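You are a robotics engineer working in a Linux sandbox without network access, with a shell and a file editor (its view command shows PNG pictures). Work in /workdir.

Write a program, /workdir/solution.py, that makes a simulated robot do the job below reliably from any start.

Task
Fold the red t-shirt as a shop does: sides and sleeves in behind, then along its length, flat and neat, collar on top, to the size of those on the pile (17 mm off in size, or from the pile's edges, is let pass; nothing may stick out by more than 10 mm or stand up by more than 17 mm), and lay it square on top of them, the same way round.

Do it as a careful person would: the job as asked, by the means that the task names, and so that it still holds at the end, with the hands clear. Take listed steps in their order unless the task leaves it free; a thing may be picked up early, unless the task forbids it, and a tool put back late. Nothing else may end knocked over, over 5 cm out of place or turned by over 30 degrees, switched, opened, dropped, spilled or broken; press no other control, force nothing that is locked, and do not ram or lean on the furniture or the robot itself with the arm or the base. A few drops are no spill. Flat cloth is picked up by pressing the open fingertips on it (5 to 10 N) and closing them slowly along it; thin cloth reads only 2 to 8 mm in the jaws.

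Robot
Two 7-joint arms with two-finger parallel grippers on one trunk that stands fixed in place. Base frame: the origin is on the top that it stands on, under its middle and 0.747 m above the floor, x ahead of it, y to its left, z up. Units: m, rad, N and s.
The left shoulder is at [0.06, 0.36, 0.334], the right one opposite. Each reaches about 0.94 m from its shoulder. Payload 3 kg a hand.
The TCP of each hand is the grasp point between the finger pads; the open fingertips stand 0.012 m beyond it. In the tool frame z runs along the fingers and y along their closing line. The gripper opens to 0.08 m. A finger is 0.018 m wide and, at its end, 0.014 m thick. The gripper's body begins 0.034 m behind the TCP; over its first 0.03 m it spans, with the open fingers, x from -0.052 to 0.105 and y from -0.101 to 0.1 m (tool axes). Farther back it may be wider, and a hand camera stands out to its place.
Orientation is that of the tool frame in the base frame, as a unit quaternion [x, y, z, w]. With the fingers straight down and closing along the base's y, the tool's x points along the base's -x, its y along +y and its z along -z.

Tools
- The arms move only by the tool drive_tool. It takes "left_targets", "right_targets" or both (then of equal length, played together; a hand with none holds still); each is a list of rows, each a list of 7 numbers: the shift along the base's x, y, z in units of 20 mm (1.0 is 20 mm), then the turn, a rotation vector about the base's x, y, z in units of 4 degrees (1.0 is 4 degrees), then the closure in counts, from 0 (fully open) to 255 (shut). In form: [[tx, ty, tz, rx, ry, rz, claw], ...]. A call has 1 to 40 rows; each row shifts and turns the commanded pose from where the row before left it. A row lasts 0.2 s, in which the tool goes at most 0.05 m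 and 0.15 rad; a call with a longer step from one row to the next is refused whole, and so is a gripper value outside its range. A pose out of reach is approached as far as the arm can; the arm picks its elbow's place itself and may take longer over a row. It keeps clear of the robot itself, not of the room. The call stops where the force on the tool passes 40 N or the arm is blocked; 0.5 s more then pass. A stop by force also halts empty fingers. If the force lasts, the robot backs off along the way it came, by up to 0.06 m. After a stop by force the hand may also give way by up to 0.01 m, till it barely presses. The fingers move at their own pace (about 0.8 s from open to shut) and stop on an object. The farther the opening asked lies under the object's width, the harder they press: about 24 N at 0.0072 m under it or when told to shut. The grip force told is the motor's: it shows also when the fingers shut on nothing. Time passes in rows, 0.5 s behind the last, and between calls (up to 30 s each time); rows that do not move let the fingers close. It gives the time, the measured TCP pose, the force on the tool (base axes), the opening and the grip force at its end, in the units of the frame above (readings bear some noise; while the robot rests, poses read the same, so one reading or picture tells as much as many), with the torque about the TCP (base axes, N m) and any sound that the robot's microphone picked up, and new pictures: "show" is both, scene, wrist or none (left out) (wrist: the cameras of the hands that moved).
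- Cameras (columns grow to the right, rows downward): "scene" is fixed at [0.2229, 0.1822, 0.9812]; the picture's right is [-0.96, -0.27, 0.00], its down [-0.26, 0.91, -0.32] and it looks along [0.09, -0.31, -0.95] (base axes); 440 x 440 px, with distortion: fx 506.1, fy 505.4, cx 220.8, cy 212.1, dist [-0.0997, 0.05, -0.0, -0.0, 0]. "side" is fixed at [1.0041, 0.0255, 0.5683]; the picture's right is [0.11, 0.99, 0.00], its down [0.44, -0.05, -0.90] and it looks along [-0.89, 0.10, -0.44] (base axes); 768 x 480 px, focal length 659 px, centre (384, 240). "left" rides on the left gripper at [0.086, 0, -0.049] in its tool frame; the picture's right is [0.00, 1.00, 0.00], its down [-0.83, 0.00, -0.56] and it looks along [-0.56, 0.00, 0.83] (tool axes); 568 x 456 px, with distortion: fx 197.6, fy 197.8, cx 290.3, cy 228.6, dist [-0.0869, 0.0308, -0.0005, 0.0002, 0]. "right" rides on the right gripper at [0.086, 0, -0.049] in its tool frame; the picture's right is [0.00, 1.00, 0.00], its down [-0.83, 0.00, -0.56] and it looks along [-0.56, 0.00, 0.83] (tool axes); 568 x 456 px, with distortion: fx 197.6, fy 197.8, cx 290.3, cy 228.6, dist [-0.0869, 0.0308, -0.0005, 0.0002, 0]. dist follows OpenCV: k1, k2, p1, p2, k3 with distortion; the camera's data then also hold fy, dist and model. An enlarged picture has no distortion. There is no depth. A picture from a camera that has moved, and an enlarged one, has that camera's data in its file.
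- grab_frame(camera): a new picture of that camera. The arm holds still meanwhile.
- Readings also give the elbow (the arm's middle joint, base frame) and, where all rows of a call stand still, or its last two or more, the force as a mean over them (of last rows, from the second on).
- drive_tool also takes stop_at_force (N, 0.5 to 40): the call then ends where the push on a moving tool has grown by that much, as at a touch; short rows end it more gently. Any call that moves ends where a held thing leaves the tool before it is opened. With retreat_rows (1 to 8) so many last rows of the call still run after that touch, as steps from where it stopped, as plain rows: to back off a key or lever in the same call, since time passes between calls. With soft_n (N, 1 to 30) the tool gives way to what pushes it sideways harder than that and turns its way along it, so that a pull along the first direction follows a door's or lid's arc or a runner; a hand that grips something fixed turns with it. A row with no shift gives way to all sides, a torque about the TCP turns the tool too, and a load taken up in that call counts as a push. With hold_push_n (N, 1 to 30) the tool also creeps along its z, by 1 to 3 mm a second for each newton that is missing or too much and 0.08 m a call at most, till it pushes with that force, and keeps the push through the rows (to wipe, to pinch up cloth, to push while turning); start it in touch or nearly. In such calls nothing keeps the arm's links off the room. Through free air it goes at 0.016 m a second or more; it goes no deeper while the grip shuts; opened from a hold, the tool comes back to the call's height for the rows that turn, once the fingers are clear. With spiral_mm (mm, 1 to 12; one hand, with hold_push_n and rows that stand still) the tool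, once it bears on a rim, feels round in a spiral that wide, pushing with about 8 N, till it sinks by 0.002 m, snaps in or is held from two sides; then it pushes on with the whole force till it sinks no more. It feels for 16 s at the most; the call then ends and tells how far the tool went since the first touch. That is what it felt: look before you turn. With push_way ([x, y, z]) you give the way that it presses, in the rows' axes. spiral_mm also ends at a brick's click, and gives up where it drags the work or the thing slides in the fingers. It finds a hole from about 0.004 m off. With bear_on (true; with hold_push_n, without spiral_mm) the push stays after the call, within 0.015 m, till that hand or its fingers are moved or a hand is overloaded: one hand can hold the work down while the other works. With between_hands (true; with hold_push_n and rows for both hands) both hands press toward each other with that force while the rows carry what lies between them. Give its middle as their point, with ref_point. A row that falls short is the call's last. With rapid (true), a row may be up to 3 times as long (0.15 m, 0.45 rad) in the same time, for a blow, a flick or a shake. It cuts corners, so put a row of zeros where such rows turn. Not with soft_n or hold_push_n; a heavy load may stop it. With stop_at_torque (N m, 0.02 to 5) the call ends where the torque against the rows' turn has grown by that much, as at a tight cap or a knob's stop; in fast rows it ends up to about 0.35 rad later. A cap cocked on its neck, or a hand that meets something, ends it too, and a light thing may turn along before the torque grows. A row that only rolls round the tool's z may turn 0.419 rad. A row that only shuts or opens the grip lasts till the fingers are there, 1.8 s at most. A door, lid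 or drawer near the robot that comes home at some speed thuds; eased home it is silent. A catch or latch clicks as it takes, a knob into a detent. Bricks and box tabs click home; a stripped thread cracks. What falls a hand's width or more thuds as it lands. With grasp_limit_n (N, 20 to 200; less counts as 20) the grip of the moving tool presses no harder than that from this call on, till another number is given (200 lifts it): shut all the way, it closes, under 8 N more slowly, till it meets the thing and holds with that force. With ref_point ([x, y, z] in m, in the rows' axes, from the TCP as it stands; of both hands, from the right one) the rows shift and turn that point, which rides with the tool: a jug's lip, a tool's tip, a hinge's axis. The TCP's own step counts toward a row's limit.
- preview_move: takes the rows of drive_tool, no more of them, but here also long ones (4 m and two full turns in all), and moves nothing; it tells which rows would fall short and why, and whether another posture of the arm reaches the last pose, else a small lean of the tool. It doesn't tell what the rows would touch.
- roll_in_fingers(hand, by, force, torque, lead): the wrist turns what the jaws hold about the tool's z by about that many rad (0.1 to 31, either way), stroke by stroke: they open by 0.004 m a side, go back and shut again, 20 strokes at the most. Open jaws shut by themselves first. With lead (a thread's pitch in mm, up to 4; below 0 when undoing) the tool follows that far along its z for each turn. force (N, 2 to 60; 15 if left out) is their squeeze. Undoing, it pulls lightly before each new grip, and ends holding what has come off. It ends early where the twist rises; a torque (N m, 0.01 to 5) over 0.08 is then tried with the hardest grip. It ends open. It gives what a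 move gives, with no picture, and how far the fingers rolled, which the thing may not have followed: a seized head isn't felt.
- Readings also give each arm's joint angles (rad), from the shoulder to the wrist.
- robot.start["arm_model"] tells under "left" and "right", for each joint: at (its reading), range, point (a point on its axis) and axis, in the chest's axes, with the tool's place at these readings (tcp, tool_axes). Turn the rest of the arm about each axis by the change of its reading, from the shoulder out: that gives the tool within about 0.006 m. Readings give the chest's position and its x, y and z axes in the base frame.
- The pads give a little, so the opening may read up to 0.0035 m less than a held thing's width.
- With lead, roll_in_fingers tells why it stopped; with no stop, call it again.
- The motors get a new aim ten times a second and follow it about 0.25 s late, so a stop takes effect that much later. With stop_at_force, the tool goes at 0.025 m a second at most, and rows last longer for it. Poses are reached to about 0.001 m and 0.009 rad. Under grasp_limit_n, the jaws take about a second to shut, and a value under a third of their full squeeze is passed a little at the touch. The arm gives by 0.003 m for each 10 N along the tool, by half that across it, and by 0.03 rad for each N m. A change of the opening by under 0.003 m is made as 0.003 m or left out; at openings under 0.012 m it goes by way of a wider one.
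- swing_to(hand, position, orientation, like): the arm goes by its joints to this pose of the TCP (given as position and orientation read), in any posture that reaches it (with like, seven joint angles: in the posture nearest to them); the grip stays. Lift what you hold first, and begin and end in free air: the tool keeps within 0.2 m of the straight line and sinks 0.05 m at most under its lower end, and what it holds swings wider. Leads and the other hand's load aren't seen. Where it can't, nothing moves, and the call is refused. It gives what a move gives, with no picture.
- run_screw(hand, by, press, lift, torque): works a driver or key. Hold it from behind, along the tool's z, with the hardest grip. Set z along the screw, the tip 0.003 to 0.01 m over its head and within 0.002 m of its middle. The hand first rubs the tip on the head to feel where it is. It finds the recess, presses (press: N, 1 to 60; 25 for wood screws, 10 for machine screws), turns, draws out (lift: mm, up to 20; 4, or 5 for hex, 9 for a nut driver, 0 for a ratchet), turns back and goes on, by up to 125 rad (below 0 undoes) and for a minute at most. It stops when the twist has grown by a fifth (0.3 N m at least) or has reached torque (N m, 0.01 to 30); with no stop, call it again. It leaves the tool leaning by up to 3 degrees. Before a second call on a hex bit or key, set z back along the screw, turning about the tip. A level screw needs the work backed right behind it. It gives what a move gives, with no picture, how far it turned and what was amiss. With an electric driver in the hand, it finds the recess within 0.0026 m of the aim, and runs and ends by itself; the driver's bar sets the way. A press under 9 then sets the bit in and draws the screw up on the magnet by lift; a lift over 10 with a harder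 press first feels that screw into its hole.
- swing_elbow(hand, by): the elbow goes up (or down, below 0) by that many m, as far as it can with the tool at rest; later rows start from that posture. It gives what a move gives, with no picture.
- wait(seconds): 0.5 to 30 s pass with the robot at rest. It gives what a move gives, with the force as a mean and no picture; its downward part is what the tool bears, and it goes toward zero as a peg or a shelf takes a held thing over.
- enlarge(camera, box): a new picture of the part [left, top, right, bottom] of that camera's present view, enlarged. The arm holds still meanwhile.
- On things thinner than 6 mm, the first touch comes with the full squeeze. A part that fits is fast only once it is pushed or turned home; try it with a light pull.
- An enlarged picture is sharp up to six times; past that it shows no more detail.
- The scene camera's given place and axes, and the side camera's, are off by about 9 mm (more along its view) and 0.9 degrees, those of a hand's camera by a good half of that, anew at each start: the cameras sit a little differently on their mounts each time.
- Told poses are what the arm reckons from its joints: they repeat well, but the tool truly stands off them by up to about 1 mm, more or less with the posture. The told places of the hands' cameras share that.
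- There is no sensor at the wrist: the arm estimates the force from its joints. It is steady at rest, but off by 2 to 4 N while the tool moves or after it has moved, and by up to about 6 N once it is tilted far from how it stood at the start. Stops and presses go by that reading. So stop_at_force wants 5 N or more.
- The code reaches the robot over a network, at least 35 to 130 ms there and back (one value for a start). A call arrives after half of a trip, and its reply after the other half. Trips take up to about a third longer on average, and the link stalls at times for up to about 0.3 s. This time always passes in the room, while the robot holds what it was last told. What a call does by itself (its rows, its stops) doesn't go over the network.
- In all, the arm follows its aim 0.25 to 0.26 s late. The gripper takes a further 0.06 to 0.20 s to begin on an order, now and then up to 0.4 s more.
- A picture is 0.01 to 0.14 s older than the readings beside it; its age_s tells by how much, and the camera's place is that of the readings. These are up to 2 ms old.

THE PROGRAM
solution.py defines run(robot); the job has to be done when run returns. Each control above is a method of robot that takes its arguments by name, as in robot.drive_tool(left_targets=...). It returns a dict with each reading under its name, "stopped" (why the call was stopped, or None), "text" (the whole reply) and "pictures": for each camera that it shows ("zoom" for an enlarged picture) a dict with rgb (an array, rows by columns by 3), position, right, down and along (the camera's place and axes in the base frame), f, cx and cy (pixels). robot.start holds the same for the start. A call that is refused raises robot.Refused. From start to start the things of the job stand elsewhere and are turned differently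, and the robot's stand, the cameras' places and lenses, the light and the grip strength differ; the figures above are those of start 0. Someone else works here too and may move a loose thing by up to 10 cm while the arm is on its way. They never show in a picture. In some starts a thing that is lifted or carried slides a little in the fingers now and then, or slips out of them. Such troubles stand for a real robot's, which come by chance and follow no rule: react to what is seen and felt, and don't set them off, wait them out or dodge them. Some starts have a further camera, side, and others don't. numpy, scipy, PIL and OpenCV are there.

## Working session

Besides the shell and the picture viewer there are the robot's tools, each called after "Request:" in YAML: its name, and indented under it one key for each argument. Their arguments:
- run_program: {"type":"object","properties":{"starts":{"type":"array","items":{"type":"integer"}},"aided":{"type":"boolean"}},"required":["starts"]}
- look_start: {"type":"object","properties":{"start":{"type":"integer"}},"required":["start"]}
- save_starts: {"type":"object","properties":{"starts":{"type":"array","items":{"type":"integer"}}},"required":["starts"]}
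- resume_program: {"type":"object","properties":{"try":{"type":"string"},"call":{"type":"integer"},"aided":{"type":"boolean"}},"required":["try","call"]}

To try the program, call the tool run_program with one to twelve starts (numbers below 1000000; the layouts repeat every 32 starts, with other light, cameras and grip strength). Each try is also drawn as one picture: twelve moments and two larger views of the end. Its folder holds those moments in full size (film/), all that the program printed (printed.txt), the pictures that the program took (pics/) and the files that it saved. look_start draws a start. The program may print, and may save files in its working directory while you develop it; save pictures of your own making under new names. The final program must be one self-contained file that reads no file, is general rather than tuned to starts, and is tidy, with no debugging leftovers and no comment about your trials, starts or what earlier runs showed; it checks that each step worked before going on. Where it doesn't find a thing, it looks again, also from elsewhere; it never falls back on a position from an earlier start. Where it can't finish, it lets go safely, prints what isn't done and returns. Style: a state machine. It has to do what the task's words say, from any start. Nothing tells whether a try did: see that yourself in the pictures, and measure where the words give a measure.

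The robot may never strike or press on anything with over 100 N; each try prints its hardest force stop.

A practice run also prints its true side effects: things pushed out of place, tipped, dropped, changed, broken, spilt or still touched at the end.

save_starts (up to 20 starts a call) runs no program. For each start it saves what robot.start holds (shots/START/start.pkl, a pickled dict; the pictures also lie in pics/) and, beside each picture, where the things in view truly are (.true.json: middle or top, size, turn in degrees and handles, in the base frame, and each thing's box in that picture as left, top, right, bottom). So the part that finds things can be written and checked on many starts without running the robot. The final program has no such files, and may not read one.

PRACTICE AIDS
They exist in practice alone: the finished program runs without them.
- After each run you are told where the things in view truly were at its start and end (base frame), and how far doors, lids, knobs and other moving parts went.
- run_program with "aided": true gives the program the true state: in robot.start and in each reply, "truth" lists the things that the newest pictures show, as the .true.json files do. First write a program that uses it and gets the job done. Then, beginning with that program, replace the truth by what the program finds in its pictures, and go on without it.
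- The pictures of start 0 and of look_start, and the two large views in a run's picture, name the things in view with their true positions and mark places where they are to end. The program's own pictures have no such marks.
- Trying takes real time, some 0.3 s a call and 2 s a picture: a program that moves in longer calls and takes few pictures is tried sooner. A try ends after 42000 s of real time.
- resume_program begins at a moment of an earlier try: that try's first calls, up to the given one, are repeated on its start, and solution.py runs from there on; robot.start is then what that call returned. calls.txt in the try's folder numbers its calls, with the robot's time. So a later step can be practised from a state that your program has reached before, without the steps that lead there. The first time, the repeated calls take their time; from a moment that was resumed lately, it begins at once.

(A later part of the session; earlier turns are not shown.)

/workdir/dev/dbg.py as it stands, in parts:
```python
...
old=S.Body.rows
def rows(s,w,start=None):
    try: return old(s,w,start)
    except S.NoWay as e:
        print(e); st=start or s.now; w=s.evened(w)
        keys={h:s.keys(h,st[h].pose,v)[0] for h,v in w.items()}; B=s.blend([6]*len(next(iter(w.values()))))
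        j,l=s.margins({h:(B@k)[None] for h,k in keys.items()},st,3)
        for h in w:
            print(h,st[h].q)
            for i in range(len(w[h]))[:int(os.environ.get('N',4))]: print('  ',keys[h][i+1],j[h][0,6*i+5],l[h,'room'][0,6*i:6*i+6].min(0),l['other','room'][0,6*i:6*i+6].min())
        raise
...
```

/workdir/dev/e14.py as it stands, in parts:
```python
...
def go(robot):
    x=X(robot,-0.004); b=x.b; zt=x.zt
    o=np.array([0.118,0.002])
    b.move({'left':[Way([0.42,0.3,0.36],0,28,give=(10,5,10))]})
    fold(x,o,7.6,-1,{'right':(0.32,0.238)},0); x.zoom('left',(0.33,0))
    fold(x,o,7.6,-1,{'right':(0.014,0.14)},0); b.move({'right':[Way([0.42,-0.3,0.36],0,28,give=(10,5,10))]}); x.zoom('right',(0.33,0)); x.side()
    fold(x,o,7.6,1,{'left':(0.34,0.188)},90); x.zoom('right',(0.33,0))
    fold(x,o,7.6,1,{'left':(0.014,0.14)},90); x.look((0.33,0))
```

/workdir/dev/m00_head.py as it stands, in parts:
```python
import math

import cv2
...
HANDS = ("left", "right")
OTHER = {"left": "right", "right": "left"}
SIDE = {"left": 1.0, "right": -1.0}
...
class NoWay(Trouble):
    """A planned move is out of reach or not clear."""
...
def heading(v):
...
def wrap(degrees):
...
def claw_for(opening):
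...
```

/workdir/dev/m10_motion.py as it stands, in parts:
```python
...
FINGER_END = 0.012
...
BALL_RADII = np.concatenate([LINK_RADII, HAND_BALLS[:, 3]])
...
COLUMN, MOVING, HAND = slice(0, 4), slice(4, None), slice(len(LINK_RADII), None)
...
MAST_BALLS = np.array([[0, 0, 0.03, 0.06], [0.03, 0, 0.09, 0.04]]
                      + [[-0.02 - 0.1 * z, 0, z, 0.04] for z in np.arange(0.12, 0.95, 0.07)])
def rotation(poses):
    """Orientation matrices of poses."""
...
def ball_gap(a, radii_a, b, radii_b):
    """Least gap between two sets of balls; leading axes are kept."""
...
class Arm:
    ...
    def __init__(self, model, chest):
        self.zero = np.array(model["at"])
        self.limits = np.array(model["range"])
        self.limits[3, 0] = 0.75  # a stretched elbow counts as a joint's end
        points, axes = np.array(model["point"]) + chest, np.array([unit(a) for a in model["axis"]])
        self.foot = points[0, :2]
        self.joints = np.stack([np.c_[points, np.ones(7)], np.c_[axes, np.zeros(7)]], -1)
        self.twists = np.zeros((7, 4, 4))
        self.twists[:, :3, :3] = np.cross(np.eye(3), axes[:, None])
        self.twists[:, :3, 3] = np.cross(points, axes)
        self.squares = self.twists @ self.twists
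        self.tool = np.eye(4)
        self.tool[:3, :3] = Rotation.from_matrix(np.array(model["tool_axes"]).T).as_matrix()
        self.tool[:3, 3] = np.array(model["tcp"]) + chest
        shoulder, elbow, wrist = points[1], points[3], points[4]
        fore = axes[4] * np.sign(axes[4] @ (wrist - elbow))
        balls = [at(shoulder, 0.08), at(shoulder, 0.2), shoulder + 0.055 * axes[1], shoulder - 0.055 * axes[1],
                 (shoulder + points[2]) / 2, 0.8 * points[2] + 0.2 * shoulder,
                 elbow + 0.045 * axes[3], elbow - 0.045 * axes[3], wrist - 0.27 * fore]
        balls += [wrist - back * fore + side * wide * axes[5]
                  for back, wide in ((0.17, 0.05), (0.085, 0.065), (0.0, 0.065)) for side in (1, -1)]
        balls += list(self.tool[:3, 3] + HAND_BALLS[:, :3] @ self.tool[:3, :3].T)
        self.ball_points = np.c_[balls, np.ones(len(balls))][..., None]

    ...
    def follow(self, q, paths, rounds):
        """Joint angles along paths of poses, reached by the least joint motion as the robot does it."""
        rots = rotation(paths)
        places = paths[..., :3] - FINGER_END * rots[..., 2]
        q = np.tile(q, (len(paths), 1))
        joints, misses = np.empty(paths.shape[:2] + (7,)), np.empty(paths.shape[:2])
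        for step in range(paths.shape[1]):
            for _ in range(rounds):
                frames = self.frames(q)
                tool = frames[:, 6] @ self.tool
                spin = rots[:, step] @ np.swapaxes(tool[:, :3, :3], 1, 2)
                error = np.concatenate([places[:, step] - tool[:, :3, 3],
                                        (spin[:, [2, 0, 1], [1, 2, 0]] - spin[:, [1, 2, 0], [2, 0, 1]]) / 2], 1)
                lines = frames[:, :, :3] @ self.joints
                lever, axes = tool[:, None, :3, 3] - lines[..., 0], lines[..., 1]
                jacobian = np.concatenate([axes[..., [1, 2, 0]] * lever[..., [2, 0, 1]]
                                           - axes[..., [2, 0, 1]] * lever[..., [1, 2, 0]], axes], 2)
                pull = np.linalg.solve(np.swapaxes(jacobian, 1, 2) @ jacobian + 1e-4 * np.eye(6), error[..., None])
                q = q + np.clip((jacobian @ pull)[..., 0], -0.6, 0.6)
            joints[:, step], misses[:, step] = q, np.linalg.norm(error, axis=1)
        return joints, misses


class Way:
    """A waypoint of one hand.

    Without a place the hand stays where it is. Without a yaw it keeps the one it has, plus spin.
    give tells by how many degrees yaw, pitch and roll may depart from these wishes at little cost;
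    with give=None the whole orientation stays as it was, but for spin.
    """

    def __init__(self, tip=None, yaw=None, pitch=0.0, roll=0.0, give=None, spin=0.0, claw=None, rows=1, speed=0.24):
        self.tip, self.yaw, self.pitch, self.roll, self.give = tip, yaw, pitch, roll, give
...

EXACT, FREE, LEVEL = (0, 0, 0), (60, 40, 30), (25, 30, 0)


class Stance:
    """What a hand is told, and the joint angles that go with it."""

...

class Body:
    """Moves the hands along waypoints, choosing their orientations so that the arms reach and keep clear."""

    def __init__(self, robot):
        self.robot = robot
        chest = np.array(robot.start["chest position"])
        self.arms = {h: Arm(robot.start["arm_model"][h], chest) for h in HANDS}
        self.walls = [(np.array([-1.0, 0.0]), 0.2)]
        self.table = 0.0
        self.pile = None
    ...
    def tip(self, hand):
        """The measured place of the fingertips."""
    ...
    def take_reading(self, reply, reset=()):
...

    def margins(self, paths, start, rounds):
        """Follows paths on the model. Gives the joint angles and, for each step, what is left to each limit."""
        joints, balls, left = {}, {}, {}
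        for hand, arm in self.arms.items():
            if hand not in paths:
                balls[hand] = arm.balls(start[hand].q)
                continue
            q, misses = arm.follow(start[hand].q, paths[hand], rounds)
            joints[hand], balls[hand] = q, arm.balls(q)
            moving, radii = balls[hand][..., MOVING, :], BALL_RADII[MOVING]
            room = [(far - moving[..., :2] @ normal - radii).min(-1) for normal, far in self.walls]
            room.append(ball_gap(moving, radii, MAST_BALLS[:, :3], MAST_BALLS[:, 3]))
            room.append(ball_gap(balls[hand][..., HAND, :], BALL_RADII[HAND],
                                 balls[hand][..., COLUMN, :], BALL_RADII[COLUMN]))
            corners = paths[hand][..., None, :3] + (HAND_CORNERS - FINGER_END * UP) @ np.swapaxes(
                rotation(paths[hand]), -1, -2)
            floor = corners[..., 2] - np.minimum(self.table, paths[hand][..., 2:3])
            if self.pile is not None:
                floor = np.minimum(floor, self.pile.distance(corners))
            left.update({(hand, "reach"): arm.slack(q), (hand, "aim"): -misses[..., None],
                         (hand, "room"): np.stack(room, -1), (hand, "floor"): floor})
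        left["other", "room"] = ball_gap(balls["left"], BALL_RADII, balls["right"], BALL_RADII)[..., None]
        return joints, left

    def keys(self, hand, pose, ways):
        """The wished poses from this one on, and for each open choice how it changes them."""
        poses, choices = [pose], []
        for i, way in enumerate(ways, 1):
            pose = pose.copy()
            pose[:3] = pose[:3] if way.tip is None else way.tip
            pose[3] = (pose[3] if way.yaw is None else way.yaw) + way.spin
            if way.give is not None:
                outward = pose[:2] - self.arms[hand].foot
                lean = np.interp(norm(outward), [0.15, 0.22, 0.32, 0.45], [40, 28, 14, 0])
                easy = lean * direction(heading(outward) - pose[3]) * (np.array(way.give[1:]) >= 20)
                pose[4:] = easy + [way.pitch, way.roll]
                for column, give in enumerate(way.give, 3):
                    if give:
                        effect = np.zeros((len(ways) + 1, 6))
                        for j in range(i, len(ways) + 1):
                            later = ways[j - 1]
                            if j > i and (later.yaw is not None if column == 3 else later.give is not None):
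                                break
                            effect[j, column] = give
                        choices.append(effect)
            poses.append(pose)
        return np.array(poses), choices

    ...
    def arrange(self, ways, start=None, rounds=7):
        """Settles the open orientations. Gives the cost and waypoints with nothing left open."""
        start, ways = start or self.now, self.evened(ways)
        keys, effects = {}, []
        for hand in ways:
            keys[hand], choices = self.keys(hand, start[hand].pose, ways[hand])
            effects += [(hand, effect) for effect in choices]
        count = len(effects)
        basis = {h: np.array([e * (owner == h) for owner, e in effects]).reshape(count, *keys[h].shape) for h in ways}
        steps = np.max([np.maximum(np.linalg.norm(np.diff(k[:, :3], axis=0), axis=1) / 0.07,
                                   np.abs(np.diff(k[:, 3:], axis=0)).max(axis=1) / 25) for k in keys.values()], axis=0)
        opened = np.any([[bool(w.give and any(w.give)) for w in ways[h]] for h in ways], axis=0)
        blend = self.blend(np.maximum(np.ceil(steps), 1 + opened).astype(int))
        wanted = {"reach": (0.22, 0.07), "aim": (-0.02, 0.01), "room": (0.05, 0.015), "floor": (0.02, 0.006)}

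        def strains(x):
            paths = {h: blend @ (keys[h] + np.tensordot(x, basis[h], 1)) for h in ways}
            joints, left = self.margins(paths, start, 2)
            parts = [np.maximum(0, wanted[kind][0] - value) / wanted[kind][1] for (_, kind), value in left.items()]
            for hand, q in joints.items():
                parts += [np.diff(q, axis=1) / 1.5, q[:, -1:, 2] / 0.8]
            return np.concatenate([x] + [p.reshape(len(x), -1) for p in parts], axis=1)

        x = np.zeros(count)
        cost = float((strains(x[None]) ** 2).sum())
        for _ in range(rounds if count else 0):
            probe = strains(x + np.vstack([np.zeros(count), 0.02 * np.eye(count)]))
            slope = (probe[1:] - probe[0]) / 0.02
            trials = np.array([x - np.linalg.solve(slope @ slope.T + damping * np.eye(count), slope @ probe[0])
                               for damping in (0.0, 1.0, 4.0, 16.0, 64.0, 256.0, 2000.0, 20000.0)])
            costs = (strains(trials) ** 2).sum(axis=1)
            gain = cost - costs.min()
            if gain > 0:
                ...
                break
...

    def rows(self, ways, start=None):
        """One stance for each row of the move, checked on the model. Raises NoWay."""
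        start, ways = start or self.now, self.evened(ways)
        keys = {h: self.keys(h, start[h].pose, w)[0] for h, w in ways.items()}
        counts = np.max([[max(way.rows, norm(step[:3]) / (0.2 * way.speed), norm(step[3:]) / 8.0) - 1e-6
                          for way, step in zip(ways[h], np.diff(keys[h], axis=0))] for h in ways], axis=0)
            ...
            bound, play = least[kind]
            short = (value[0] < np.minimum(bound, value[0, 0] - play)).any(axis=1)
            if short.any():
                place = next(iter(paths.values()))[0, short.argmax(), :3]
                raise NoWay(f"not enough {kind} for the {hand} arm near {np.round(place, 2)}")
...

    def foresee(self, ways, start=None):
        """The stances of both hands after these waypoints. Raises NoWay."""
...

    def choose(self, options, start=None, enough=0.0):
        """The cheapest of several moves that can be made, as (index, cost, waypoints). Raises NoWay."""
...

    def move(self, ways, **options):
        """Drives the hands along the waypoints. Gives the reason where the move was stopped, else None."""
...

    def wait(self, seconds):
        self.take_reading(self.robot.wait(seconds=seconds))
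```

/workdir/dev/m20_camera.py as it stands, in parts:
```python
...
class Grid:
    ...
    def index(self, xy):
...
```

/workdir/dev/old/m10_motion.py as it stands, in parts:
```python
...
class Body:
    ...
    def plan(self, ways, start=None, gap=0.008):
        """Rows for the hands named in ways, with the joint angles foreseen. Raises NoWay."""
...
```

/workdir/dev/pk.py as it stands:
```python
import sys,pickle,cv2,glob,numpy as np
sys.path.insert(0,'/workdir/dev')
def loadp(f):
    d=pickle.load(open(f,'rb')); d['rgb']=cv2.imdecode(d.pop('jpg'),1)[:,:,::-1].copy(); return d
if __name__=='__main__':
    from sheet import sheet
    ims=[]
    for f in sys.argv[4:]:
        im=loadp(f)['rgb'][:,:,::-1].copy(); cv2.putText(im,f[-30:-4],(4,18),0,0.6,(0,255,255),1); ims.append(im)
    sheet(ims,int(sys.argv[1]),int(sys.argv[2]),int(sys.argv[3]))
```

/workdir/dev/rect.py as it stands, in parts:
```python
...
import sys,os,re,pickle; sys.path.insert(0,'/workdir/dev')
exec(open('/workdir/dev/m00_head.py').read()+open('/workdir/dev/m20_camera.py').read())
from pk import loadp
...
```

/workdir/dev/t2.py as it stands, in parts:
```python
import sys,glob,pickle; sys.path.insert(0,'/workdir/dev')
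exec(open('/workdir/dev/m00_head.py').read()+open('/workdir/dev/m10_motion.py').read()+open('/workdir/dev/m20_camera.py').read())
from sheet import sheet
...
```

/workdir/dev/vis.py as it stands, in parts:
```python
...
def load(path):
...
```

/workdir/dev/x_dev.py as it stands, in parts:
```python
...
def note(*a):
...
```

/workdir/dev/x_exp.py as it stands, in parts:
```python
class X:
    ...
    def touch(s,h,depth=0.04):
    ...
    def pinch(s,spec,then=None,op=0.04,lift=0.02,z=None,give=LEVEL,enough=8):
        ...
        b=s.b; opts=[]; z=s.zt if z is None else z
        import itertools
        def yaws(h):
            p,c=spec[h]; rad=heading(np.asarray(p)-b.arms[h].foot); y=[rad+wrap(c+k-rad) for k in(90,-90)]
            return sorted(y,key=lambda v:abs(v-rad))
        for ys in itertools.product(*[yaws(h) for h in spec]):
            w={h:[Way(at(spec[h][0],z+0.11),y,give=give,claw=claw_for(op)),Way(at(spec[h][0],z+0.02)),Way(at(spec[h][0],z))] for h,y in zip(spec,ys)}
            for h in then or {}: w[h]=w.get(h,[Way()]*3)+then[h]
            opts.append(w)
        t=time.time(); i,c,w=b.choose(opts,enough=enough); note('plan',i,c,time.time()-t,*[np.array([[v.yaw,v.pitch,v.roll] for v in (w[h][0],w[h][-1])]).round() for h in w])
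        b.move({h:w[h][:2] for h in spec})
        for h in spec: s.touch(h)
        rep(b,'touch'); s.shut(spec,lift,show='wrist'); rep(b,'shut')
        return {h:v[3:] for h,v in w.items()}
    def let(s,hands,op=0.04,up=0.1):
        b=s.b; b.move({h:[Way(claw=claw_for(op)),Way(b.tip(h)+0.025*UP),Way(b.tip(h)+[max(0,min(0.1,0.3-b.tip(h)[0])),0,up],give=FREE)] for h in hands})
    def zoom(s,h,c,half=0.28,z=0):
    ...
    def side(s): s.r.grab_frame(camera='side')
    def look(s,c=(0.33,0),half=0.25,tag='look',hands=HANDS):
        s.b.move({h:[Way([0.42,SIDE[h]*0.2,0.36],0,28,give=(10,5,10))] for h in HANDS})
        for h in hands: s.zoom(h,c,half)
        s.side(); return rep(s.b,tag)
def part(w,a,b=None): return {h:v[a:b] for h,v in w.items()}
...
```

View /workdir/runs/017_start0/film.png

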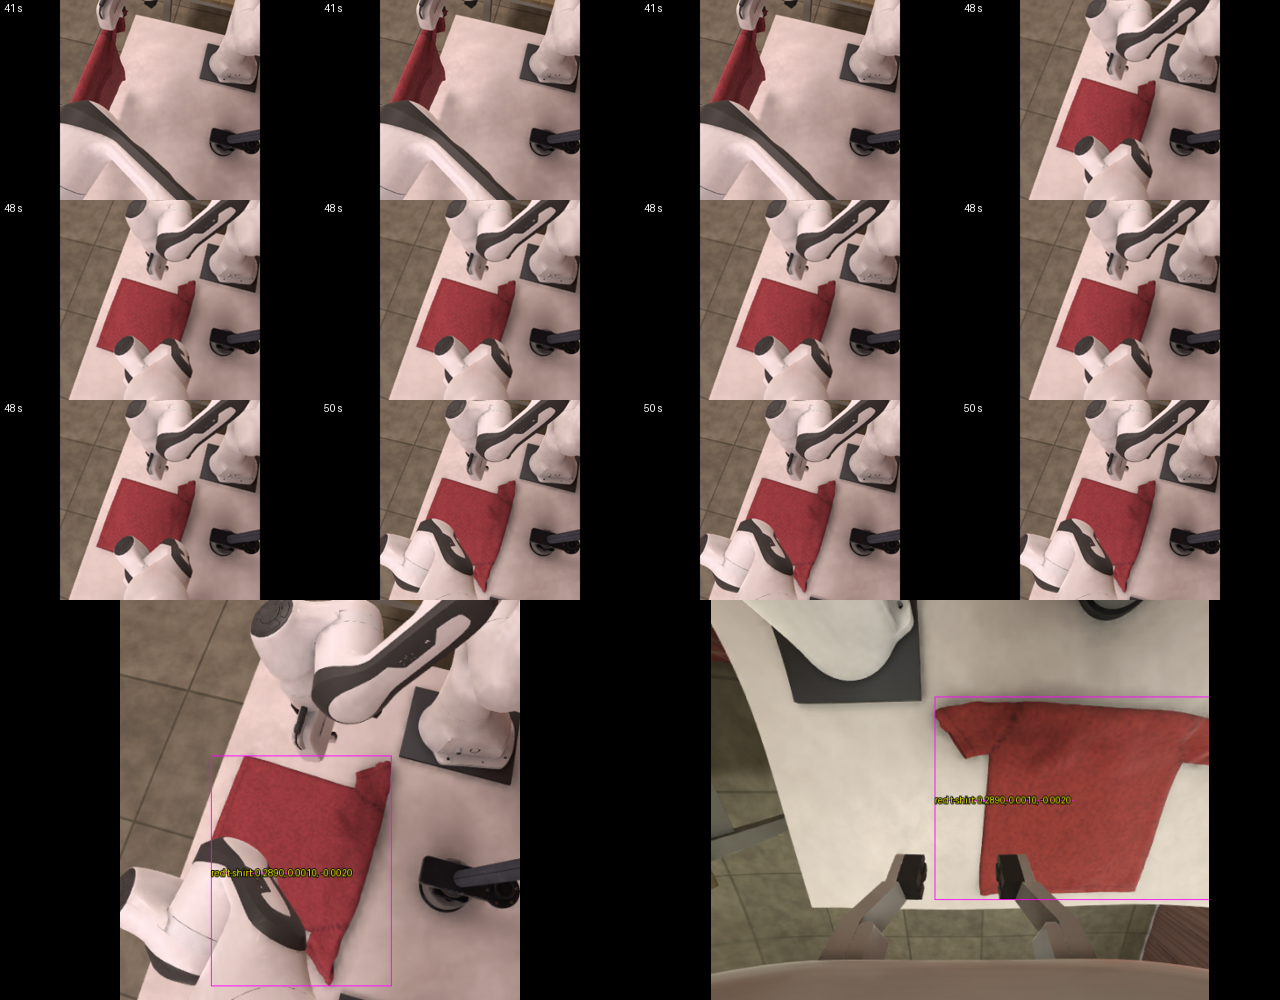

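```bash
cd /workdir
python3 - <<'E'
import pickle,numpy as np
np.set_printoptions(precision=3,suppress=True,linewidth=170)
s=pickle.load(open('/workdir/shots/0/start.pkl','rb')); m=s['arm_model']['left']
for k,v in m.items(): print(k,np.array(v))
E
grep -l swing_to runs/*/solution.py; python3 - <<'E'
import pickle,glob,numpy as np
for f in glob.glob('/workdir/runs/*/log.pkl'):
    for e in pickle.load(open(f,'rb')):
        if e.get('call')=='swing_to': print(f,e['kw'],e['t'],e[e['kw']['hand']+'_joint angles']); 
E
```

```text
at [ 0.071 -0.244  0.016  2.472  0.004  0.913  0.083]
range [[-2.862  2.862]
 [-1.728  1.728]
 [-2.862  2.862]
 [ 0.105  3.037]
 [-2.862  2.862]
 [-0.576  3.124]
 [-3.648  2.077]]
point [[ 0.06   0.36   0.   ]
 [ 0.06   0.36   0.   ]
 [-0.016  0.365  0.307]
 [ 0.064  0.358  0.327]
 [ 0.417  0.328  0.157]
 [ 0.417  0.328  0.157]
 [ 0.504  0.321  0.05 ]]
axis [[ 0.     0.    -1.   ]
 [ 0.071  0.998  0.   ]
 [ 0.241 -0.017 -0.971]
 [ 0.087  0.996  0.004]
 [-0.789  0.066  0.611]
 [ 0.084  0.997  0.001]
 [-0.    -0.001  1.   ]]
slides [False False False False False False False]
tcp [ 0.505  0.321 -0.05 ]
tool_axes [[-1.     0.001 -0.   ]
 [ 0.001  1.     0.001]
 [ 0.     0.001 -1.   ]]
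runs/007_start0/solution.py
```

```bash
cd /workdir; python3 - <<'E'
p='dev/m10_motion.py'; s=open(p).read()
s=s.replace("""        self.limits[3, 0] = 0.75  # a stretched elbow counts as a joint's end
""","""        self.limits[[3, 5], 0] = 0.75, 0.05  # a stretched elbow or wrist counts as a joint's end
""")
s=s.replace("choices.append(effect)","choices.append((column - 3, effect))")
s=s.replace("""            effects += [(hand, effect) for effect in choices]
""","""            effects += [(hand, *choice) for choice in choices]
""")
s=s.replace("for owner, e in effects]","for owner, _, e in effects]")
s=s.replace("""wanted = {"reach": (0.22, 0.07), "aim": (-0.02, 0.01), "room": (0.05, 0.015), "floor": (0.02, 0.006)}""",
"""wanted = {"reach": (0.18, 0.06), "aim": (-0.02, 0.01), "room": (0.035, 0.012), "floor": (0.014, 0.005)}""")
s=s.replace("""                parts += [np.diff(q, axis=1) / 1.5, q[:, -1:, 2] / 0.8]""","""                parts += [np.diff(q, axis=1) / 1.2, q[:, -1:, 2] / 1.5]""")
s=s.replace("""        x = np.zeros(count)
        cost = float((strains(x[None]) ** 2).sum())
        for _ in range(rounds if count else 0):
""","""        x = np.zeros(count)
        cost = float((strains(x[None]) ** 2).sum())
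        if cost > 12 and count:
            groups = [3 * HANDS.index(hand) + column for hand, column, _ in effects]
            trials = np.vstack([x, SCATTER[:, groups]])
            costs = (strains(trials) ** 2).sum(axis=1)
            x, cost = trials[costs.argmin()], float(costs.min())
        for _ in range(rounds if count and cost > 1 else 0):
""")
s=s.replace("""EXACT, FREE, LEVEL = (0, 0, 0), (60, 40, 30), (25, 30, 0)
""","""EXACT, FREE, LEVEL = (0, 0, 0), (60, 40, 30), (25, 30, 0)
# First guesses of the search for orientations: shares of the give in yaw, pitch and roll of both hands.
SCATTER = np.random.default_rng(0).normal(0.0, 0.5, (48, 6))
EASY_JOINTS = np.array([0.3, -0.25, 0.0, 2.2, 0.0, 1.7, 0.3])
""")
s=s.replace("""    def wait(self, seconds):""","""    def relax(self, hand):
        \"\"\"Brings the arm back to an easy posture where it has wound itself up; the hand keeps its pose.\"\"\"
        q = self.now[hand].q
        if abs(q[2]) > 0.55 or abs(q[4]) > 0.6:
            like = EASY_JOINTS + (q[0] + q[2] - EASY_JOINTS[0]) * np.array([1, 0, 0, 0, 0, 0, 1])
            self.take_reading(self.robot.swing_to(hand=hand, position=self.last[hand + "_position"],
                                                  orientation=self.last[hand + "_orientation"],
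                                                  like=[float(v) for v in like]))

    def wait(self, seconds):""")
open(p,'w').write(s)
p='dev/fake.py'; s=open(p).read()
s+='''    def swing_to(s,hand,position,orientation,like):
        l=dict(s.l); R=Rotation.from_quat(orientation).as_matrix(); e=Rotation.from_matrix(R@s.S.FINGERS_DOWN).as_euler('ZYX',degrees=True)
        q=s.arms[hand].follow(np.array(like),np.r_[np.array(position)+0.012*R[:,2],e*[1,1,-1]][None,None],30)[0][0,-1]
        l[hand+'_position']=list(position); l[hand+'_orientation']=list(orientation); l[hand+'_joint angles']=list(q); l['t']+=2.8; l['stopped']=None; s.l=l; return l
'''
open(p,'w').write(s)
p='dev/x_exp.py'; s=open(p).read()
s=s.replace("""        for h in hands: s.zoom(h,c,half)
""","""        for h in HANDS: s.b.relax(h)
        for h in hands: s.zoom(h,c,half)
""")
open(p,'w').write(s)
E
sh dev/mk.sh e14; V=1 python3 dev/dbg.py 020_start0 3;  python3 dev/dry.py 020_start0 3 | grep plan
```

```text
moved l [ 0.42  0.3   0.36  0.   28.    0.  ] [ 0.07 -0.25  0.05  2.2   0.07  1.68  0.11]
moved r [ 0.47 -0.19  0.02 93.96 10.15  0.  ] [-0.01  0.43  0.35  2.46 -0.81  0.45 -0.56]
moved r [ 0.47 -0.19 -0.01 93.96 10.15 -0.  ] [ 0.03  0.5   0.3   2.43 -0.88  0.42 -0.5 ]
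moved r [ 0.47 -0.19  0.   93.96 10.15  0.  ] [ 0.01  0.47  0.32  2.44 -0.85  0.43 -0.53]
moved r [ 0.43  0.09  0.   93.88  0.19  0.  ] [ 0.38  0.73  0.47  2.02 -0.64  0.54 -0.33]
moved r [ 0.43  0.09  0.1  93.88  0.    0.  ] [ 0.26  0.52  0.63  2.09 -0.48  0.68 -0.43]
not enough aim for the right arm near [ 0.15 -0.13  0.06]
right [ 0.26  0.52  0.63  2.09 -0.48  0.68 -0.43]
   [  0.15  -0.13   0.11 100.82  31.1    0.  ] [ 0.46 -0.21  0.93  2.87 -0.06  0.9  -0.38] [0.1  0.04 0.11] 0.09863730094434522
   [  0.15  -0.13   0.02 100.82  31.1    0.  ] [ 0.4   0.35  0.77  2.78 -0.79  0.78  0.19] [0.13 0.03 0.11] 0.19928554984172425
   [  0.15  -0.13  -0.   100.82  31.1    0.  ] [ 0.45  0.44  0.69  2.74 -0.89  0.77  0.27] [0.24 0.02 0.1 ] 0.2159519152370339
   [  0.15  -0.12   0.02 100.82  31.1    0.  ] [ 0.39  0.34  0.81  2.76 -0.73  0.81  0.16] [0.23 0.02 0.1 ] 0.2023622941483022
not enough reach for the right arm near [ 0.2  -0.09  0.11]
right [ 0.26  0.52  0.63  2.09 -0.48  0.68 -0.43]
   [  0.15  -0.13   0.11 -72.7    0.59   0.  ] [ 0.74 -0.5   0.78  3.17  0.84  0.47  1.95] [0.04 0.07 0.09] 0.11565844029983052
   [  0.15  -0.13   0.02 -72.7    0.59   0.  ] [ 0.82  0.24  0.53  3.1   0.58 -0.21  2.02] [0.06 0.04 0.08] 0.30885798092453537
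   [  0.15  -0.13  -0.   -72.7    0.59   0.  ] [ 0.83  0.38  0.49  3.06  0.57 -0.31  2.  ] [0.19 0.04 0.08] 0.308802281747595
   [  0.15  -0.12   0.02 -72.7    0.59   0.  ] [ 0.89  0.18  0.5   3.08  0.63 -0.14  2.02] [0.19 0.04 0.08] 0.2984294119785189
not enough reach for the right arm near [ 0.2  -0.09  0.11]
plan 0 1.968 0.043 [[94.0, 10.0, 0.0], [94.0, 0.0, 0.0]]
```

```bash
cd /workdir; python3 - <<'E'
p='dev/m10_motion.py'; s=open(p).read()
s=s.replace("""        self.foot = points[0, :2]
""","""        self.foot, self.sense = points[0, :2], np.sign(axes[0, 2])
""")
s=s.replace("""        return joints, misses


class Way:""","""        return joints, misses

    def posture(self, pose, swivel=0.0):
        \"\"\"Easy joint angles for a pose, with the elbow swung aside by about so many rad.\"\"\"
        bearing = heading(pose[:2] - self.foot)
        roll = self.limits[6].mean() + math.radians(
            wrap(self.sense * (bearing - pose[3]) - math.degrees(self.limits[6].mean())))
        seed = np.array([self.sense * math.radians(bearing) - 0.9 * swivel, 0.3, swivel, 2.2, 0.0, 1.0, roll])
        return self.follow(seed, pose[None, None], 12)[0][0, 0]


class Way:""")
s=s.replace("EASY_JOINTS = np.array([0.3, -0.25, 0.0, 2.2, 0.0, 1.7, 0.3])\n","")
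a=s.index("    def choose(self"); b=s.index("    def move(self")
s=s[:a]+'''    def plan(self, options, enough=10.0):
        """The easiest of several moves that begin with the hands empty, from any posture. Raises NoWay."""
        best, why = None, NoWay("there is no move to choose from")
        for swivel in (0.0, 0.5, -0.5):
            for index, ways in enumerate(options):
                start = dict(self.now)
                for hand, (first, *_) in ways.items():
                    pose = self.keys(hand, start[hand].pose, [first])[0][1]
                    start[hand] = Stance(pose, start[hand].claw, self.arms[hand].posture(pose, swivel))
                cost, settled = self.arrange(ways, start)
                if best is None or cost < best.cost:
                    try:
                        start = self.foresee({h: w[:1] for h, w in settled.items()}, start)
                        self.rows(settled, start, strict=True)
                    except NoWay as refusal:
                        why = refusal
                        continue
                    best = Plan(index, cost, settled, {h: start[h] for h in ways})
                    if cost < enough:
                        return best
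            if best is not None and best.cost < 3 * enough:
                break
        if best is None:
            raise why
        return best

    def swing_room(self, hand, q, others):
        """The least clearance while one arm swings by its joints to these angles."""
        arm, other = self.arms[hand], OTHER[hand]
        balls = arm.balls(np.linspace(self.now[hand].q, q, 14)[1:])
        gaps = [self.room(balls).min(), (balls[:, HAND, 2] - BALL_RADII[HAND]).min() - self.table - 0.05,
                ball_gap(balls, BALL_RADII, self.arms[other].balls(others[other].q), BALL_RADII).min()]
        return min(gaps)

    def begin(self, plan):
        """Takes the hands to a plan's first waypoints: straight where that leaves the arms at ease, else by swings."""
        for hand, stance in plan.first.items():
            self.now[hand].pose[3] += 360 * round((stance.pose[3] - self.now[hand].pose[3]) / 360)
        try:
            self.rows(plan.ways)
            if self.arrange(plan.ways)[0] < 1.3 * plan.cost + 8:
                return self.move({h: w[:1] for h, w in plan.ways.items()})
        except NoWay:
            pass

        def least_room(order):
            stances = dict(self.now)
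            gaps = []
            for hand in order:
                gaps.append(self.swing_room(hand, plan.first[hand].q, stances))
                stances[hand] = plan.first[hand]
            return min(gaps)

        order = max(itertools.permutations(plan.first), key=least_room)
        if least_room(order) < 0.003:
            raise NoWay("the arms have no room to swing")
        for hand in order:
            pose, matrix = plan.first[hand].pose, rotation(plan.first[hand].pose)
            try:
                reply = self.robot.swing_to(hand=hand, position=(pose[:3] - FINGER_END * matrix[:, 2]).tolist(),
                                            orientation=Rotation.from_matrix(matrix).as_quat().tolist(),
                                            like=plan.first[hand].q.tolist())
            except self.robot.Refused as refusal:
                raise NoWay(f"the {hand} arm can't swing there") from refusal
            self.now[hand].pose = pose.copy()
            self.take_reading(reply, (hand,))
            if reply["stopped"]:
                return reply["stopped"]
        return None

'''+s[b:]
a=s.index("    def relax(self"); b=s.index("    def wait(self")
s=s[:a]+s[b:]
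s=s.replace('''class Body:
''','''class Plan:
    """The chosen one of several moves: its number, cost and waypoints, and the stances at the first of them."""

    def __init__(self, index, cost, ways, first):
        self.index, self.cost, self.ways, self.first = index, cost, ways, first


class Body:
''')
a=s.index("            moving, radii = balls[hand]"); b=s.index("            corners = paths[hand]")
s=s[:a]+s[b:]
s=s.replace('(hand, "room"): np.stack(room, -1)','(hand, "room"): self.room(balls[hand])')
s=s.replace('''    def margins(self''','''    def room(self, balls):
        """The gaps from an arm's balls to the walls, to the mast and from its hand to its own column."""
        moving, radii = balls[..., MOVING, :], BALL_RADII[MOVING]
        gaps = [(far - moving[..., :2] @ normal - radii).min(-1) for normal, far in self.walls]
        gaps.append(ball_gap(moving, radii, MAST_BALLS[:, :3], MAST_BALLS[:, 3]))
        gaps.append(ball_gap(balls[..., HAND, :], BALL_RADII[HAND], balls[..., COLUMN, :], BALL_RADII[COLUMN]))
        return np.stack(gaps, -1)

    def margins(self''')
s=s.replace("def rows(self, ways, start=None):","def rows(self, ways, start=None, strict=False):")
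s=s.replace('''        """One stance for each row of the move, checked on the model. Raises NoWay."""''','''        """One stance for each row of the move, checked on the model. Raises NoWay.

        Unless strict, a limit that is passed already at the start may stay so.
        """''')
s=s.replace("short = (value[0] < np.minimum(bound, value[0, 0] - play)).any(axis=1)","short = (value[0] < (bound if strict else np.minimum(bound, value[0, 0] - play))).any(axis=1)")
s=s.replace('''                place = next(iter(paths.values()))[0, short.argmax(), :3]''','''                place = paths.get(hand, next(iter(paths.values())))[0, short.argmax(), :3]''')
open(p,'w').write(s)
p='dev/m00_head.py'; s=open(p).read(); s=s.replace("import math\n","import itertools\nimport math\n"); open(p,'w').write(s)
p='dev/x_exp.py'; s=open(p).read()
a=s.index("        t=time.time(); i,c,w=b.choose"); b=s.index("        for h in spec: s.touch(h)")
s=s[:a]+'''        t=time.time(); P=b.plan(opts,enough=enough); w=P.ways; note('plan',P.index,P.cost,time.time()-t,*[np.array([[v.yaw,v.pitch,v.roll] for v in (w[h][0],w[h][-1])]).round() for h in w])
        b.begin(P); b.move({h:[Way(w[h][1].tip,claw=claw_for(op))] for h in spec})
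'''+s[b:]
s=s.replace("""        s.b.move({h:[Way([0.42,SIDE[h]*0.2,0.36],0,28,give=(10,5,10))] for h in HANDS})
        for h in HANDS: s.b.relax(h)
""","""        s.park(HANDS)
""")
s=s.replace("    def look(s","""    def park(s,hands,y=0.2):
        s.b.begin(s.b.plan([{h:[Way([0.42,SIDE[h]*y,0.36],0,28,give=EXACT)] for h in hands}]))
    def look(s""")
s=s.replace("[max(0,min(0.1,0.3-b.tip(h)[0])),0,up]","[max(0,min(0.1,0.3-b.tip(h)[0])),0,up]").replace("op=0.04,up=0.1)","op=0.04,up=0.13)").replace("z+0.11),y","z+0.13),y")
open(p,'w').write(s)
p='dev/dbg.py'; s=open(p).read(); s=s.replace("def rows(s,w,start=None):","def rows(s,w,start=None,strict=False):").replace("old(s,w,start)","old(s,w,start,strict)"); open(p,'w').write(s)
p='dev/e14.py'; s=open(p).read(); s=s.replace("b.move({'left':[Way([0.42,0.3,0.36],0,28,give=(10,5,10))]})","x.park(['left'],0.3)").replace("b.move({'right':[Way([0.42,-0.3,0.36],0,28,give=(10,5,10))]})","x.park(['right'],0.3)"); open(p,'w').write(s)
E
sh dev/mk.sh e14; V=1 N=2 python3 dev/dbg.py 020_start0 3;  python3 dev/dry.py 020_start0 3 | grep -e plan -e look
```

```text
moved l [ 0.42  0.3   0.36  0.   28.    0.  ] [ 0.07 -0.25  0.05  2.2   0.07  1.68  0.11]
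moved r [ 0.47 -0.19  0.13 97.43  6.56  0.  ] [-0.09  0.07  0.49  2.57 -0.28  0.56 -1.06]
moved r [ 0.47 -0.19  0.02 97.43  6.56  0.  ] [ 0.03  0.42  0.29  2.49 -0.72  0.35 -0.71]
moved r [ 0.47 -0.19 -0.01 97.43  6.56  0.  ] [ 0.07  0.49  0.24  2.46 -0.79  0.32 -0.65]
moved r [ 0.47 -0.19  0.   97.43  6.56  0.  ] [ 0.05  0.46  0.26  2.47 -0.76  0.33 -0.68]
moved r [ 0.43  0.09  0.   97.4   0.19  0.  ] [ 0.42  0.72  0.43  2.03 -0.59  0.52 -0.42]
moved r [ 0.43  0.09  0.13 97.4   0.    0.  ] [ 0.27  0.44  0.63  2.09 -0.39  0.72 -0.56]
not enough aim for the right arm near [ 0.15 -0.13  0.05]
right [ 0.27  0.44  0.63  2.09 -0.39  0.72 -0.56]
   [  0.15  -0.13   0.13 107.18  27.96   0.  ] [ 0.57 -0.38  0.88  2.92  0.07  0.9  -0.58] [0.06 0.04 0.11] 0.09112012744370698
   [  0.15  -0.13   0.02 107.18  27.96   0.  ] [ 0.31  0.35  0.85  2.81 -0.91  0.74  0.18] [0.08 0.03 0.1 ] 0.21020179130299183
moved r [  0.15  -0.13   0.02 107.18  27.96   0.  ] [ 1.25  0.21  0.02  2.86 -0.53  0.56 -0.08]
moved r [  0.15  -0.13  -0.01 107.18  27.96   0.  ] [ 1.26  0.3  -0.01  2.82 -0.6   0.5  -0.02]
moved r [  0.15  -0.13   0.   107.18  27.96   0.  ] [ 1.25  0.26  0.01  2.84 -0.57  0.53 -0.05]
moved r [  0.14  -0.05   0.   132.17   9.     0.  ] [ 1.36  0.29 -0.11  2.8  -0.7   0.16 -0.35]
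moved r [  0.24  -0.05   0.13 134.4   13.54  -1.38] [ 1.12 -0.13 -0.01  2.77 -0.37  0.64 -0.92]
moved r [ 0.42 -0.3   0.36  0.   28.    0.  ] [ 0.52 -0.27 -0.36  2.2  -0.    1.67  0.2 ]
moved l [0.43 0.23 0.13 7.6  5.65 0.  ] [ 0.14 -0.04  0.19  2.69  0.09  0.58  0.38]
moved l [0.43 0.23 0.02 7.6  5.65 0.  ] [ 0.15  0.33  0.14  2.65 -0.02  0.25  0.45]
moved l [ 0.43  0.23 -0.01  7.6   5.65 -0.  ] [ 0.17  0.41  0.12  2.63 -0.04  0.2   0.46]
moved l [ 0.43  0.23  0.    7.6   5.65 -0.  ] [ 0.16  0.37  0.13  2.64 -0.03  0.22  0.45]
moved l [0.45 0.05 0.   7.6  0.   0.  ] [ 0.51  0.52  0.12  2.34 -0.22  0.29  0.95]
moved l [0.45 0.05 0.13 7.6  0.   0.  ] [ 0.42  0.18  0.24  2.4  -0.08  0.57  0.85]
not enough reach for the left arm near [0.11 0.14 0.13]
left [ 0.95 -0.36  0.16  3.02  0.54  0.92  0.4 ]
   [  0.11   0.14   0.13 -15.64  29.18   0.  ] [ 0.95 -0.36  0.16  3.02  0.54  0.92  0.4 ] [0.12 0.08 0.08] 0.30544503888761254
   [  0.11   0.14   0.02 -15.64  29.18   0.  ] [1.   0.18 0.19 2.93 0.82 0.51 0.1 ] [0.14 0.04 0.07] 0.28644534003725314
not enough reach for the left arm near [0.11 0.14 0.13]
left [ 0.98 -0.43  0.22  3.06  0.5   0.86 -2.74]
   [   0.11    0.14    0.13 -201.17  -22.83    0.  ] [ 0.98 -0.43  0.22  3.06  0.5   0.86 -2.74] [0.1  0.08 0.08] 0.30212230274701063
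   [   0.11    0.14    0.02 -201.17  -22.83    0.  ] [ 1.03  0.16  0.24  2.97  0.81  0.38 -3.04] [0.12 0.03 0.07] 0.28858105975676923
moved l [  0.11   0.14   0.13 -25.98  33.5    0.  ] [ 0.66 -0.29  0.47  2.93  0.54  1.05  0.22]
moved l [  0.11   0.14   0.02 -25.98  33.5    0.  ] [0.62 0.24 0.48 2.89 0.45 0.56 0.21]
moved l [  0.11   0.14  -0.01 -25.98  33.5   -0.  ] [0.64 0.34 0.44 2.86 0.42 0.48 0.22]
moved l [  0.11   0.14   0.   -25.98  33.5   -0.  ] [0.63 0.3  0.46 2.87 0.44 0.52 0.22]
moved l [  0.12   0.06   0.   -20.48  26.68   0.  ] [0.74 0.35 0.46 2.72 0.44 0.46 0.41]
moved l [  0.22   0.06   0.13 -21.06  10.71  -5.51] [ 0.68 -0.14  0.39  2.75  0.15  0.73  0.57]
moved l [ 0.42  0.2   0.36  0.   28.    0.  ] [ 0.36 -0.18 -0.03  2.14  0.15  1.65  0.31] r [ 0.42 -0.2   0.36  0.   28.    0.  ] [ 0.61 -0.19 -0.26  2.14  0.12  1.65  0.34]
plan 0 0.29 0.029 [[97.0, 7.0, 0.0], [97.0, 0.0, 0.0]]
plan 0 25.007 0.102 [[107.0, 28.0, 0.0], [132.0, 9.0, 0.0]]
plan 0 0.375 0.008 [[8.0, 6.0, 0.0], [8.0, 0.0, 0.0]]
plan 0 108.272 0.313 [[-26.0, 33.0, 0.0], [-20.0, 27.0, 0.0]]
#29 look t 124.4 w 1 | l [0.426, 0.2, 0.371] F[0.0, 2.1, -0.
```

Request:
resume_program:
  try: "020_start0"
  call: 29
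  aided: true

```text
start 0: the program ran to its end; ended at 129 s after 39 calls; force stops 0; side effects: none; picture: runs/021_start0/film.png
truly, at the start (base frame, m): red t-shirt middle [0.292, 0.045, 0.014], its own corners (two of the hem, then the upper outer ends) [[0.328, 0.087, -0.004], [0.291, 0.038, -0.006], [0.236, 0.087, -0.006], [0.38, -0.041, -0.006]], the middle of its top edge [0.265, -0.006, -0.005], 22% lying open; folded blue t-shirt middle [0.279, 0.497, 0.045], turned 71.0 degrees; folded yellow t-shirt middle [0.271, 0.503, 0.023], turned 72.0 degrees; folded green t-shirt middle [0.275, 0.494, 0.003], turned 70.0 degrees
truly, at the end (base frame, m): red t-shirt middle [0.338, 0.05, 0.001], its own corners (two of the hem, then the upper outer ends) [[0.096, 0.07, -0.004], [0.149, -0.055, -0.001], [0.43, 0.084, 0.006], [0.459, 0.038, 0.005]], the middle of its top edge [0.532, 0.077, -0.006], 49% lying open
```

```bash
cd /workdir; PX=440 python3 dev/rect.py 0.05 0.6 -0.2 0.3 -0.004 5 runs/021_start0/p*zoom.pkl; cp v/a.png v/b.png;  python3 dev/pk.py 5 400 321 runs/021_start0/p*left.pkl runs/021_start0/p*right.pkl; cp v/a.png v/c.png; cat runs/021_start0/notes.txt | cut -c1-200; tail -42 runs/021_start0/calls.txt | tr '\n' ';'; python3 dev/pk.py 2 768 480 runs/021_start0/p*side.pkl
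```

```text
plan 0 0.29 0.042 [[97.0, 7.0, 0.0], [97.0, 0.0, 0.0]]
#4 touch t 79.2 w 12 | l [0.426, 0.3, 0.371] F[-0.3, 1.2, 0.8] o0.08 | r [0.467, -0.19, 0.008] F[-0.7, 0.3, 1.4] o0.0277
      [[0.144, 0.147, 0.025], [0.147, -0.135, 0.004], [0.481, -0.189, -0.007], [0.437, 0.198, 0.011]] [0.533, 0.069, -0.006] 0.94 0.025
#5 shut t 80.8 w 23 | l [0.426, 0.3, 0.371] F[-0.3, 1.3, 0.9] o0.08 | r [0.466, -0.19, 0.017] F[-1.5, 1.5, -1.9] o0.0031
      [[0.144, 0.147, 0.025], [0.147, -0.136, 0.004], [0.468, -0.192, 0.003], [0.438, 0.198, 0.011]] [0.532, 0.067, -0.006] 0.94 0.025
#6 folded t 84.7 w 52 | l [0.426, 0.3, 0.371] F[-0.3, 1.3, 0.8] o0.08 | r [0.428, 0.088, 0.015] F[-1.5, -0.7, 0.9] o0.0031
      [[0.082, 0.153, 0.01], [0.148, -0.057, -0.001], [0.43, 0.088, 0.0], [0.438, 0.198, 0.011]] [0.532, 0.068, -0.006] 0.68 0.022
plan 0 25.007 0.098 [[107.0, 28.0, 0.0], [132.0, 9.0, 0.0]]
#12 touch t 92.3 w 71 | l [0.426, 0.3, 0.371] F[0.0, 1.6, 0.8] o0.08 | r [0.149, -0.129, 0.008] F[-1.3, 1.2, 1.4] o0.0285
      [[0.082, 0.153, 0.01], [0.148, -0.057, -0.001], [0.435, 0.09, 0.017], [0.437, 0.198, 0.011]] [0.532, 0.068, -0.006] 0.69 0.029
#13 shut t 93.9 w 73 | l [0.426, 0.3, 0.371] F[0.0, 1.7, 0.8] o0.08 | r [0.148, -0.129, 0.018] F[-1.0, 0.1, -1.5] o0.0
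      [[0.082, 0.153, 0.01], [0.148, -0.057, -0.001], [0.435, 0.09, 0.017], [0.437, 0.198, 0.011]] [0.532, 0.068, -0.006] 0.69 0.029
#14 folded t 96.6 w 78 | l [0.426, 0.3, 0.371] F[-0.6, 0.6, 1.3] o0.08 | r [0.138, -0.048, 0.016] F[-0.8, 0.3, 0.2] o0.0
      [[0.082, 0.153, 0.01], [0.148, -0.057, -0.001], [0.435, 0.09, 0.017], [0.437, 0.198, 0.011]] [0.532, 0.068, -0.006] 0.69 0.029
plan 0 0.375 0.008 [[8.0, 6.0, 0.0], [8.0, 0.0, 0.0]]
#22 touch t 108.0 w 106 | l [0.432, 0.233, 0.009] F[0.2, 0.7, 5.0] o0.0281 | r [0.425, -0.3, 0.37] F[-2.4, -1.1, -0.3] o0.0281
      [[0.082, 0.153, 0.01], [0.148, -0.057, -0.001], [0.435, 0.09, 0.017], [0.434, 0.201, -0.004]] [0.532, 0.069, -0.006] 0.68 0.029
#23 shut t 109.6 w 124 | l [0.432, 0.234, 0.018] F[1.9, 1.5, -0.1] o0.0035 | r [0.425, -0.3, 0.37] F[-2.4, -1.0, -0.3] o0.0281
      [[0.081, 0.152, 0.009], [0.149, -0.057, -0.001], [0.433, 0.096, 0.018], [0.434, 0.213, 0.005]] [0.531, 0.078, -0.006] 0.68 0.028
#24 folded t 112.6 w 154 | l [0.454, 0.052, 0.016] F[0.5, -0.8, 4.5] o0.0035 | r [0.425, -0.3, 0.37] F[-2.4, -1.0, -0.3] o0.0281
      [[0.094, 0.07, -0.003], [0.149, -0.056, -0.001], [0.431, 0.08, 0.002], [0.46, 0.043, -0.003]] [0.532, 0.077, -0.006] 0.48 0.021
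plan 0 108.272 0.296 [[-26.0, 33.0, 0.0], [-20.0, 27.0, 0.0]]
#30 touch t 120.2 w 174 | l [0.119, 0.139, 0.008] F[2.1, -0.8, 2.5] o0.0277 | r [0.425, -0.3, 0.37] F[-2.8, 0.4, 1.0] o0.0281
      [[0.094, 0.07, -0.004], [0.149, -0.056, -0.001], [0.43, 0.084, 0.006], [0.459, 0.038, 0.005]] [0.532, 0.077, -0.006] 0.49 0.027
#31 shut t 121.8 w 178 | l [0.119, 0.14, 0.018] F[1.0, 1.3, -0.6] o0.0 | r [0.425, -0.3, 0.37] F[-2.8, 0.3, 0.9] o0.0281
      [[0.094, 0.07, -0.004], [0.149, -0.056, -0.001], [0.43, 0.084, 0.006], [0.459, 0.038, 0.005]] [0.532, 0.077, -0.006] 0.49 0.027
#32 folded t 123.8 w 185 | l [0.13, 0.055, 0.014] F[0.4, 1.0, 1.8] o0.0 | r [0.425, -0.3, 0.37] F[-3.2, 0.4, -0.2] o0.0281
      [[0.094, 0.068, -0.003], [0.149, -0.056, -0.001], [0.43, 0.084, 0.006], [0.459, 0.038, 0.005]] [0.532, 0.077, -0.006] 0.49 0.027
#39 look t 128.1 w 204 | l [0.425, 0.201, 0.371] F[0.8, 1.7, 1.1] o0.0281 | r [0.425, -0.199, 0.37] F[-1.2, -1.2, -1.2] o0.0281
      [[0.096, 0.07, -0.004], [0.149, -0.055, -0.001], [0.43, 0.084, 0.006], [0.459, 0.038, 0.005]] [0.532, 0.077, -0.006] 0.49 0.027
27 67.5 s drive_tool;28 69.5 s drive_tool;29 71.6 s drive_tool;30 72.9 s drive_tool;31 76.2 s drive_tool;32 77.4 s drive_tool;33 79.2 s drive_tool;34 80.8 s drive_tool;35 84.7 s drive_tool;36 86.6 s drive_tool;37 86.7 s grab_frame;38 86.8 s enlarge;39 89.4 s swing_to;40 90.6 s drive_tool;41 92.3 s drive_tool;42 93.9 s drive_tool;43 96.6 s drive_tool;44 98.8 s drive_tool;45 102.8 s drive_tool;46 102.9 s grab_frame;47 103.0 s enlarge;48 103.1 s grab_frame;49 105.0 s drive_tool;50 106.2 s drive_tool;51 108.0 s drive_tool;52 109.6 s drive_tool;53 112.6 s drive_tool;54 114.5 s drive_tool;55 114.6 s grab_frame;56 114.7 s enlarge;57 117.2 s drive_tool;58 118.4 s drive_tool;59 120.2 s drive_tool;60 121.8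 s drive_tool;61 123.8 s drive_tool;62 126.0 s drive_tool;63 128.1 s drive_tool;64 128.2 s grab_frame;65 128.3 s enlarge;66 128.4 s grab_frame;67 128.5 s enlarge;68 128.6 s grab_frame;
```

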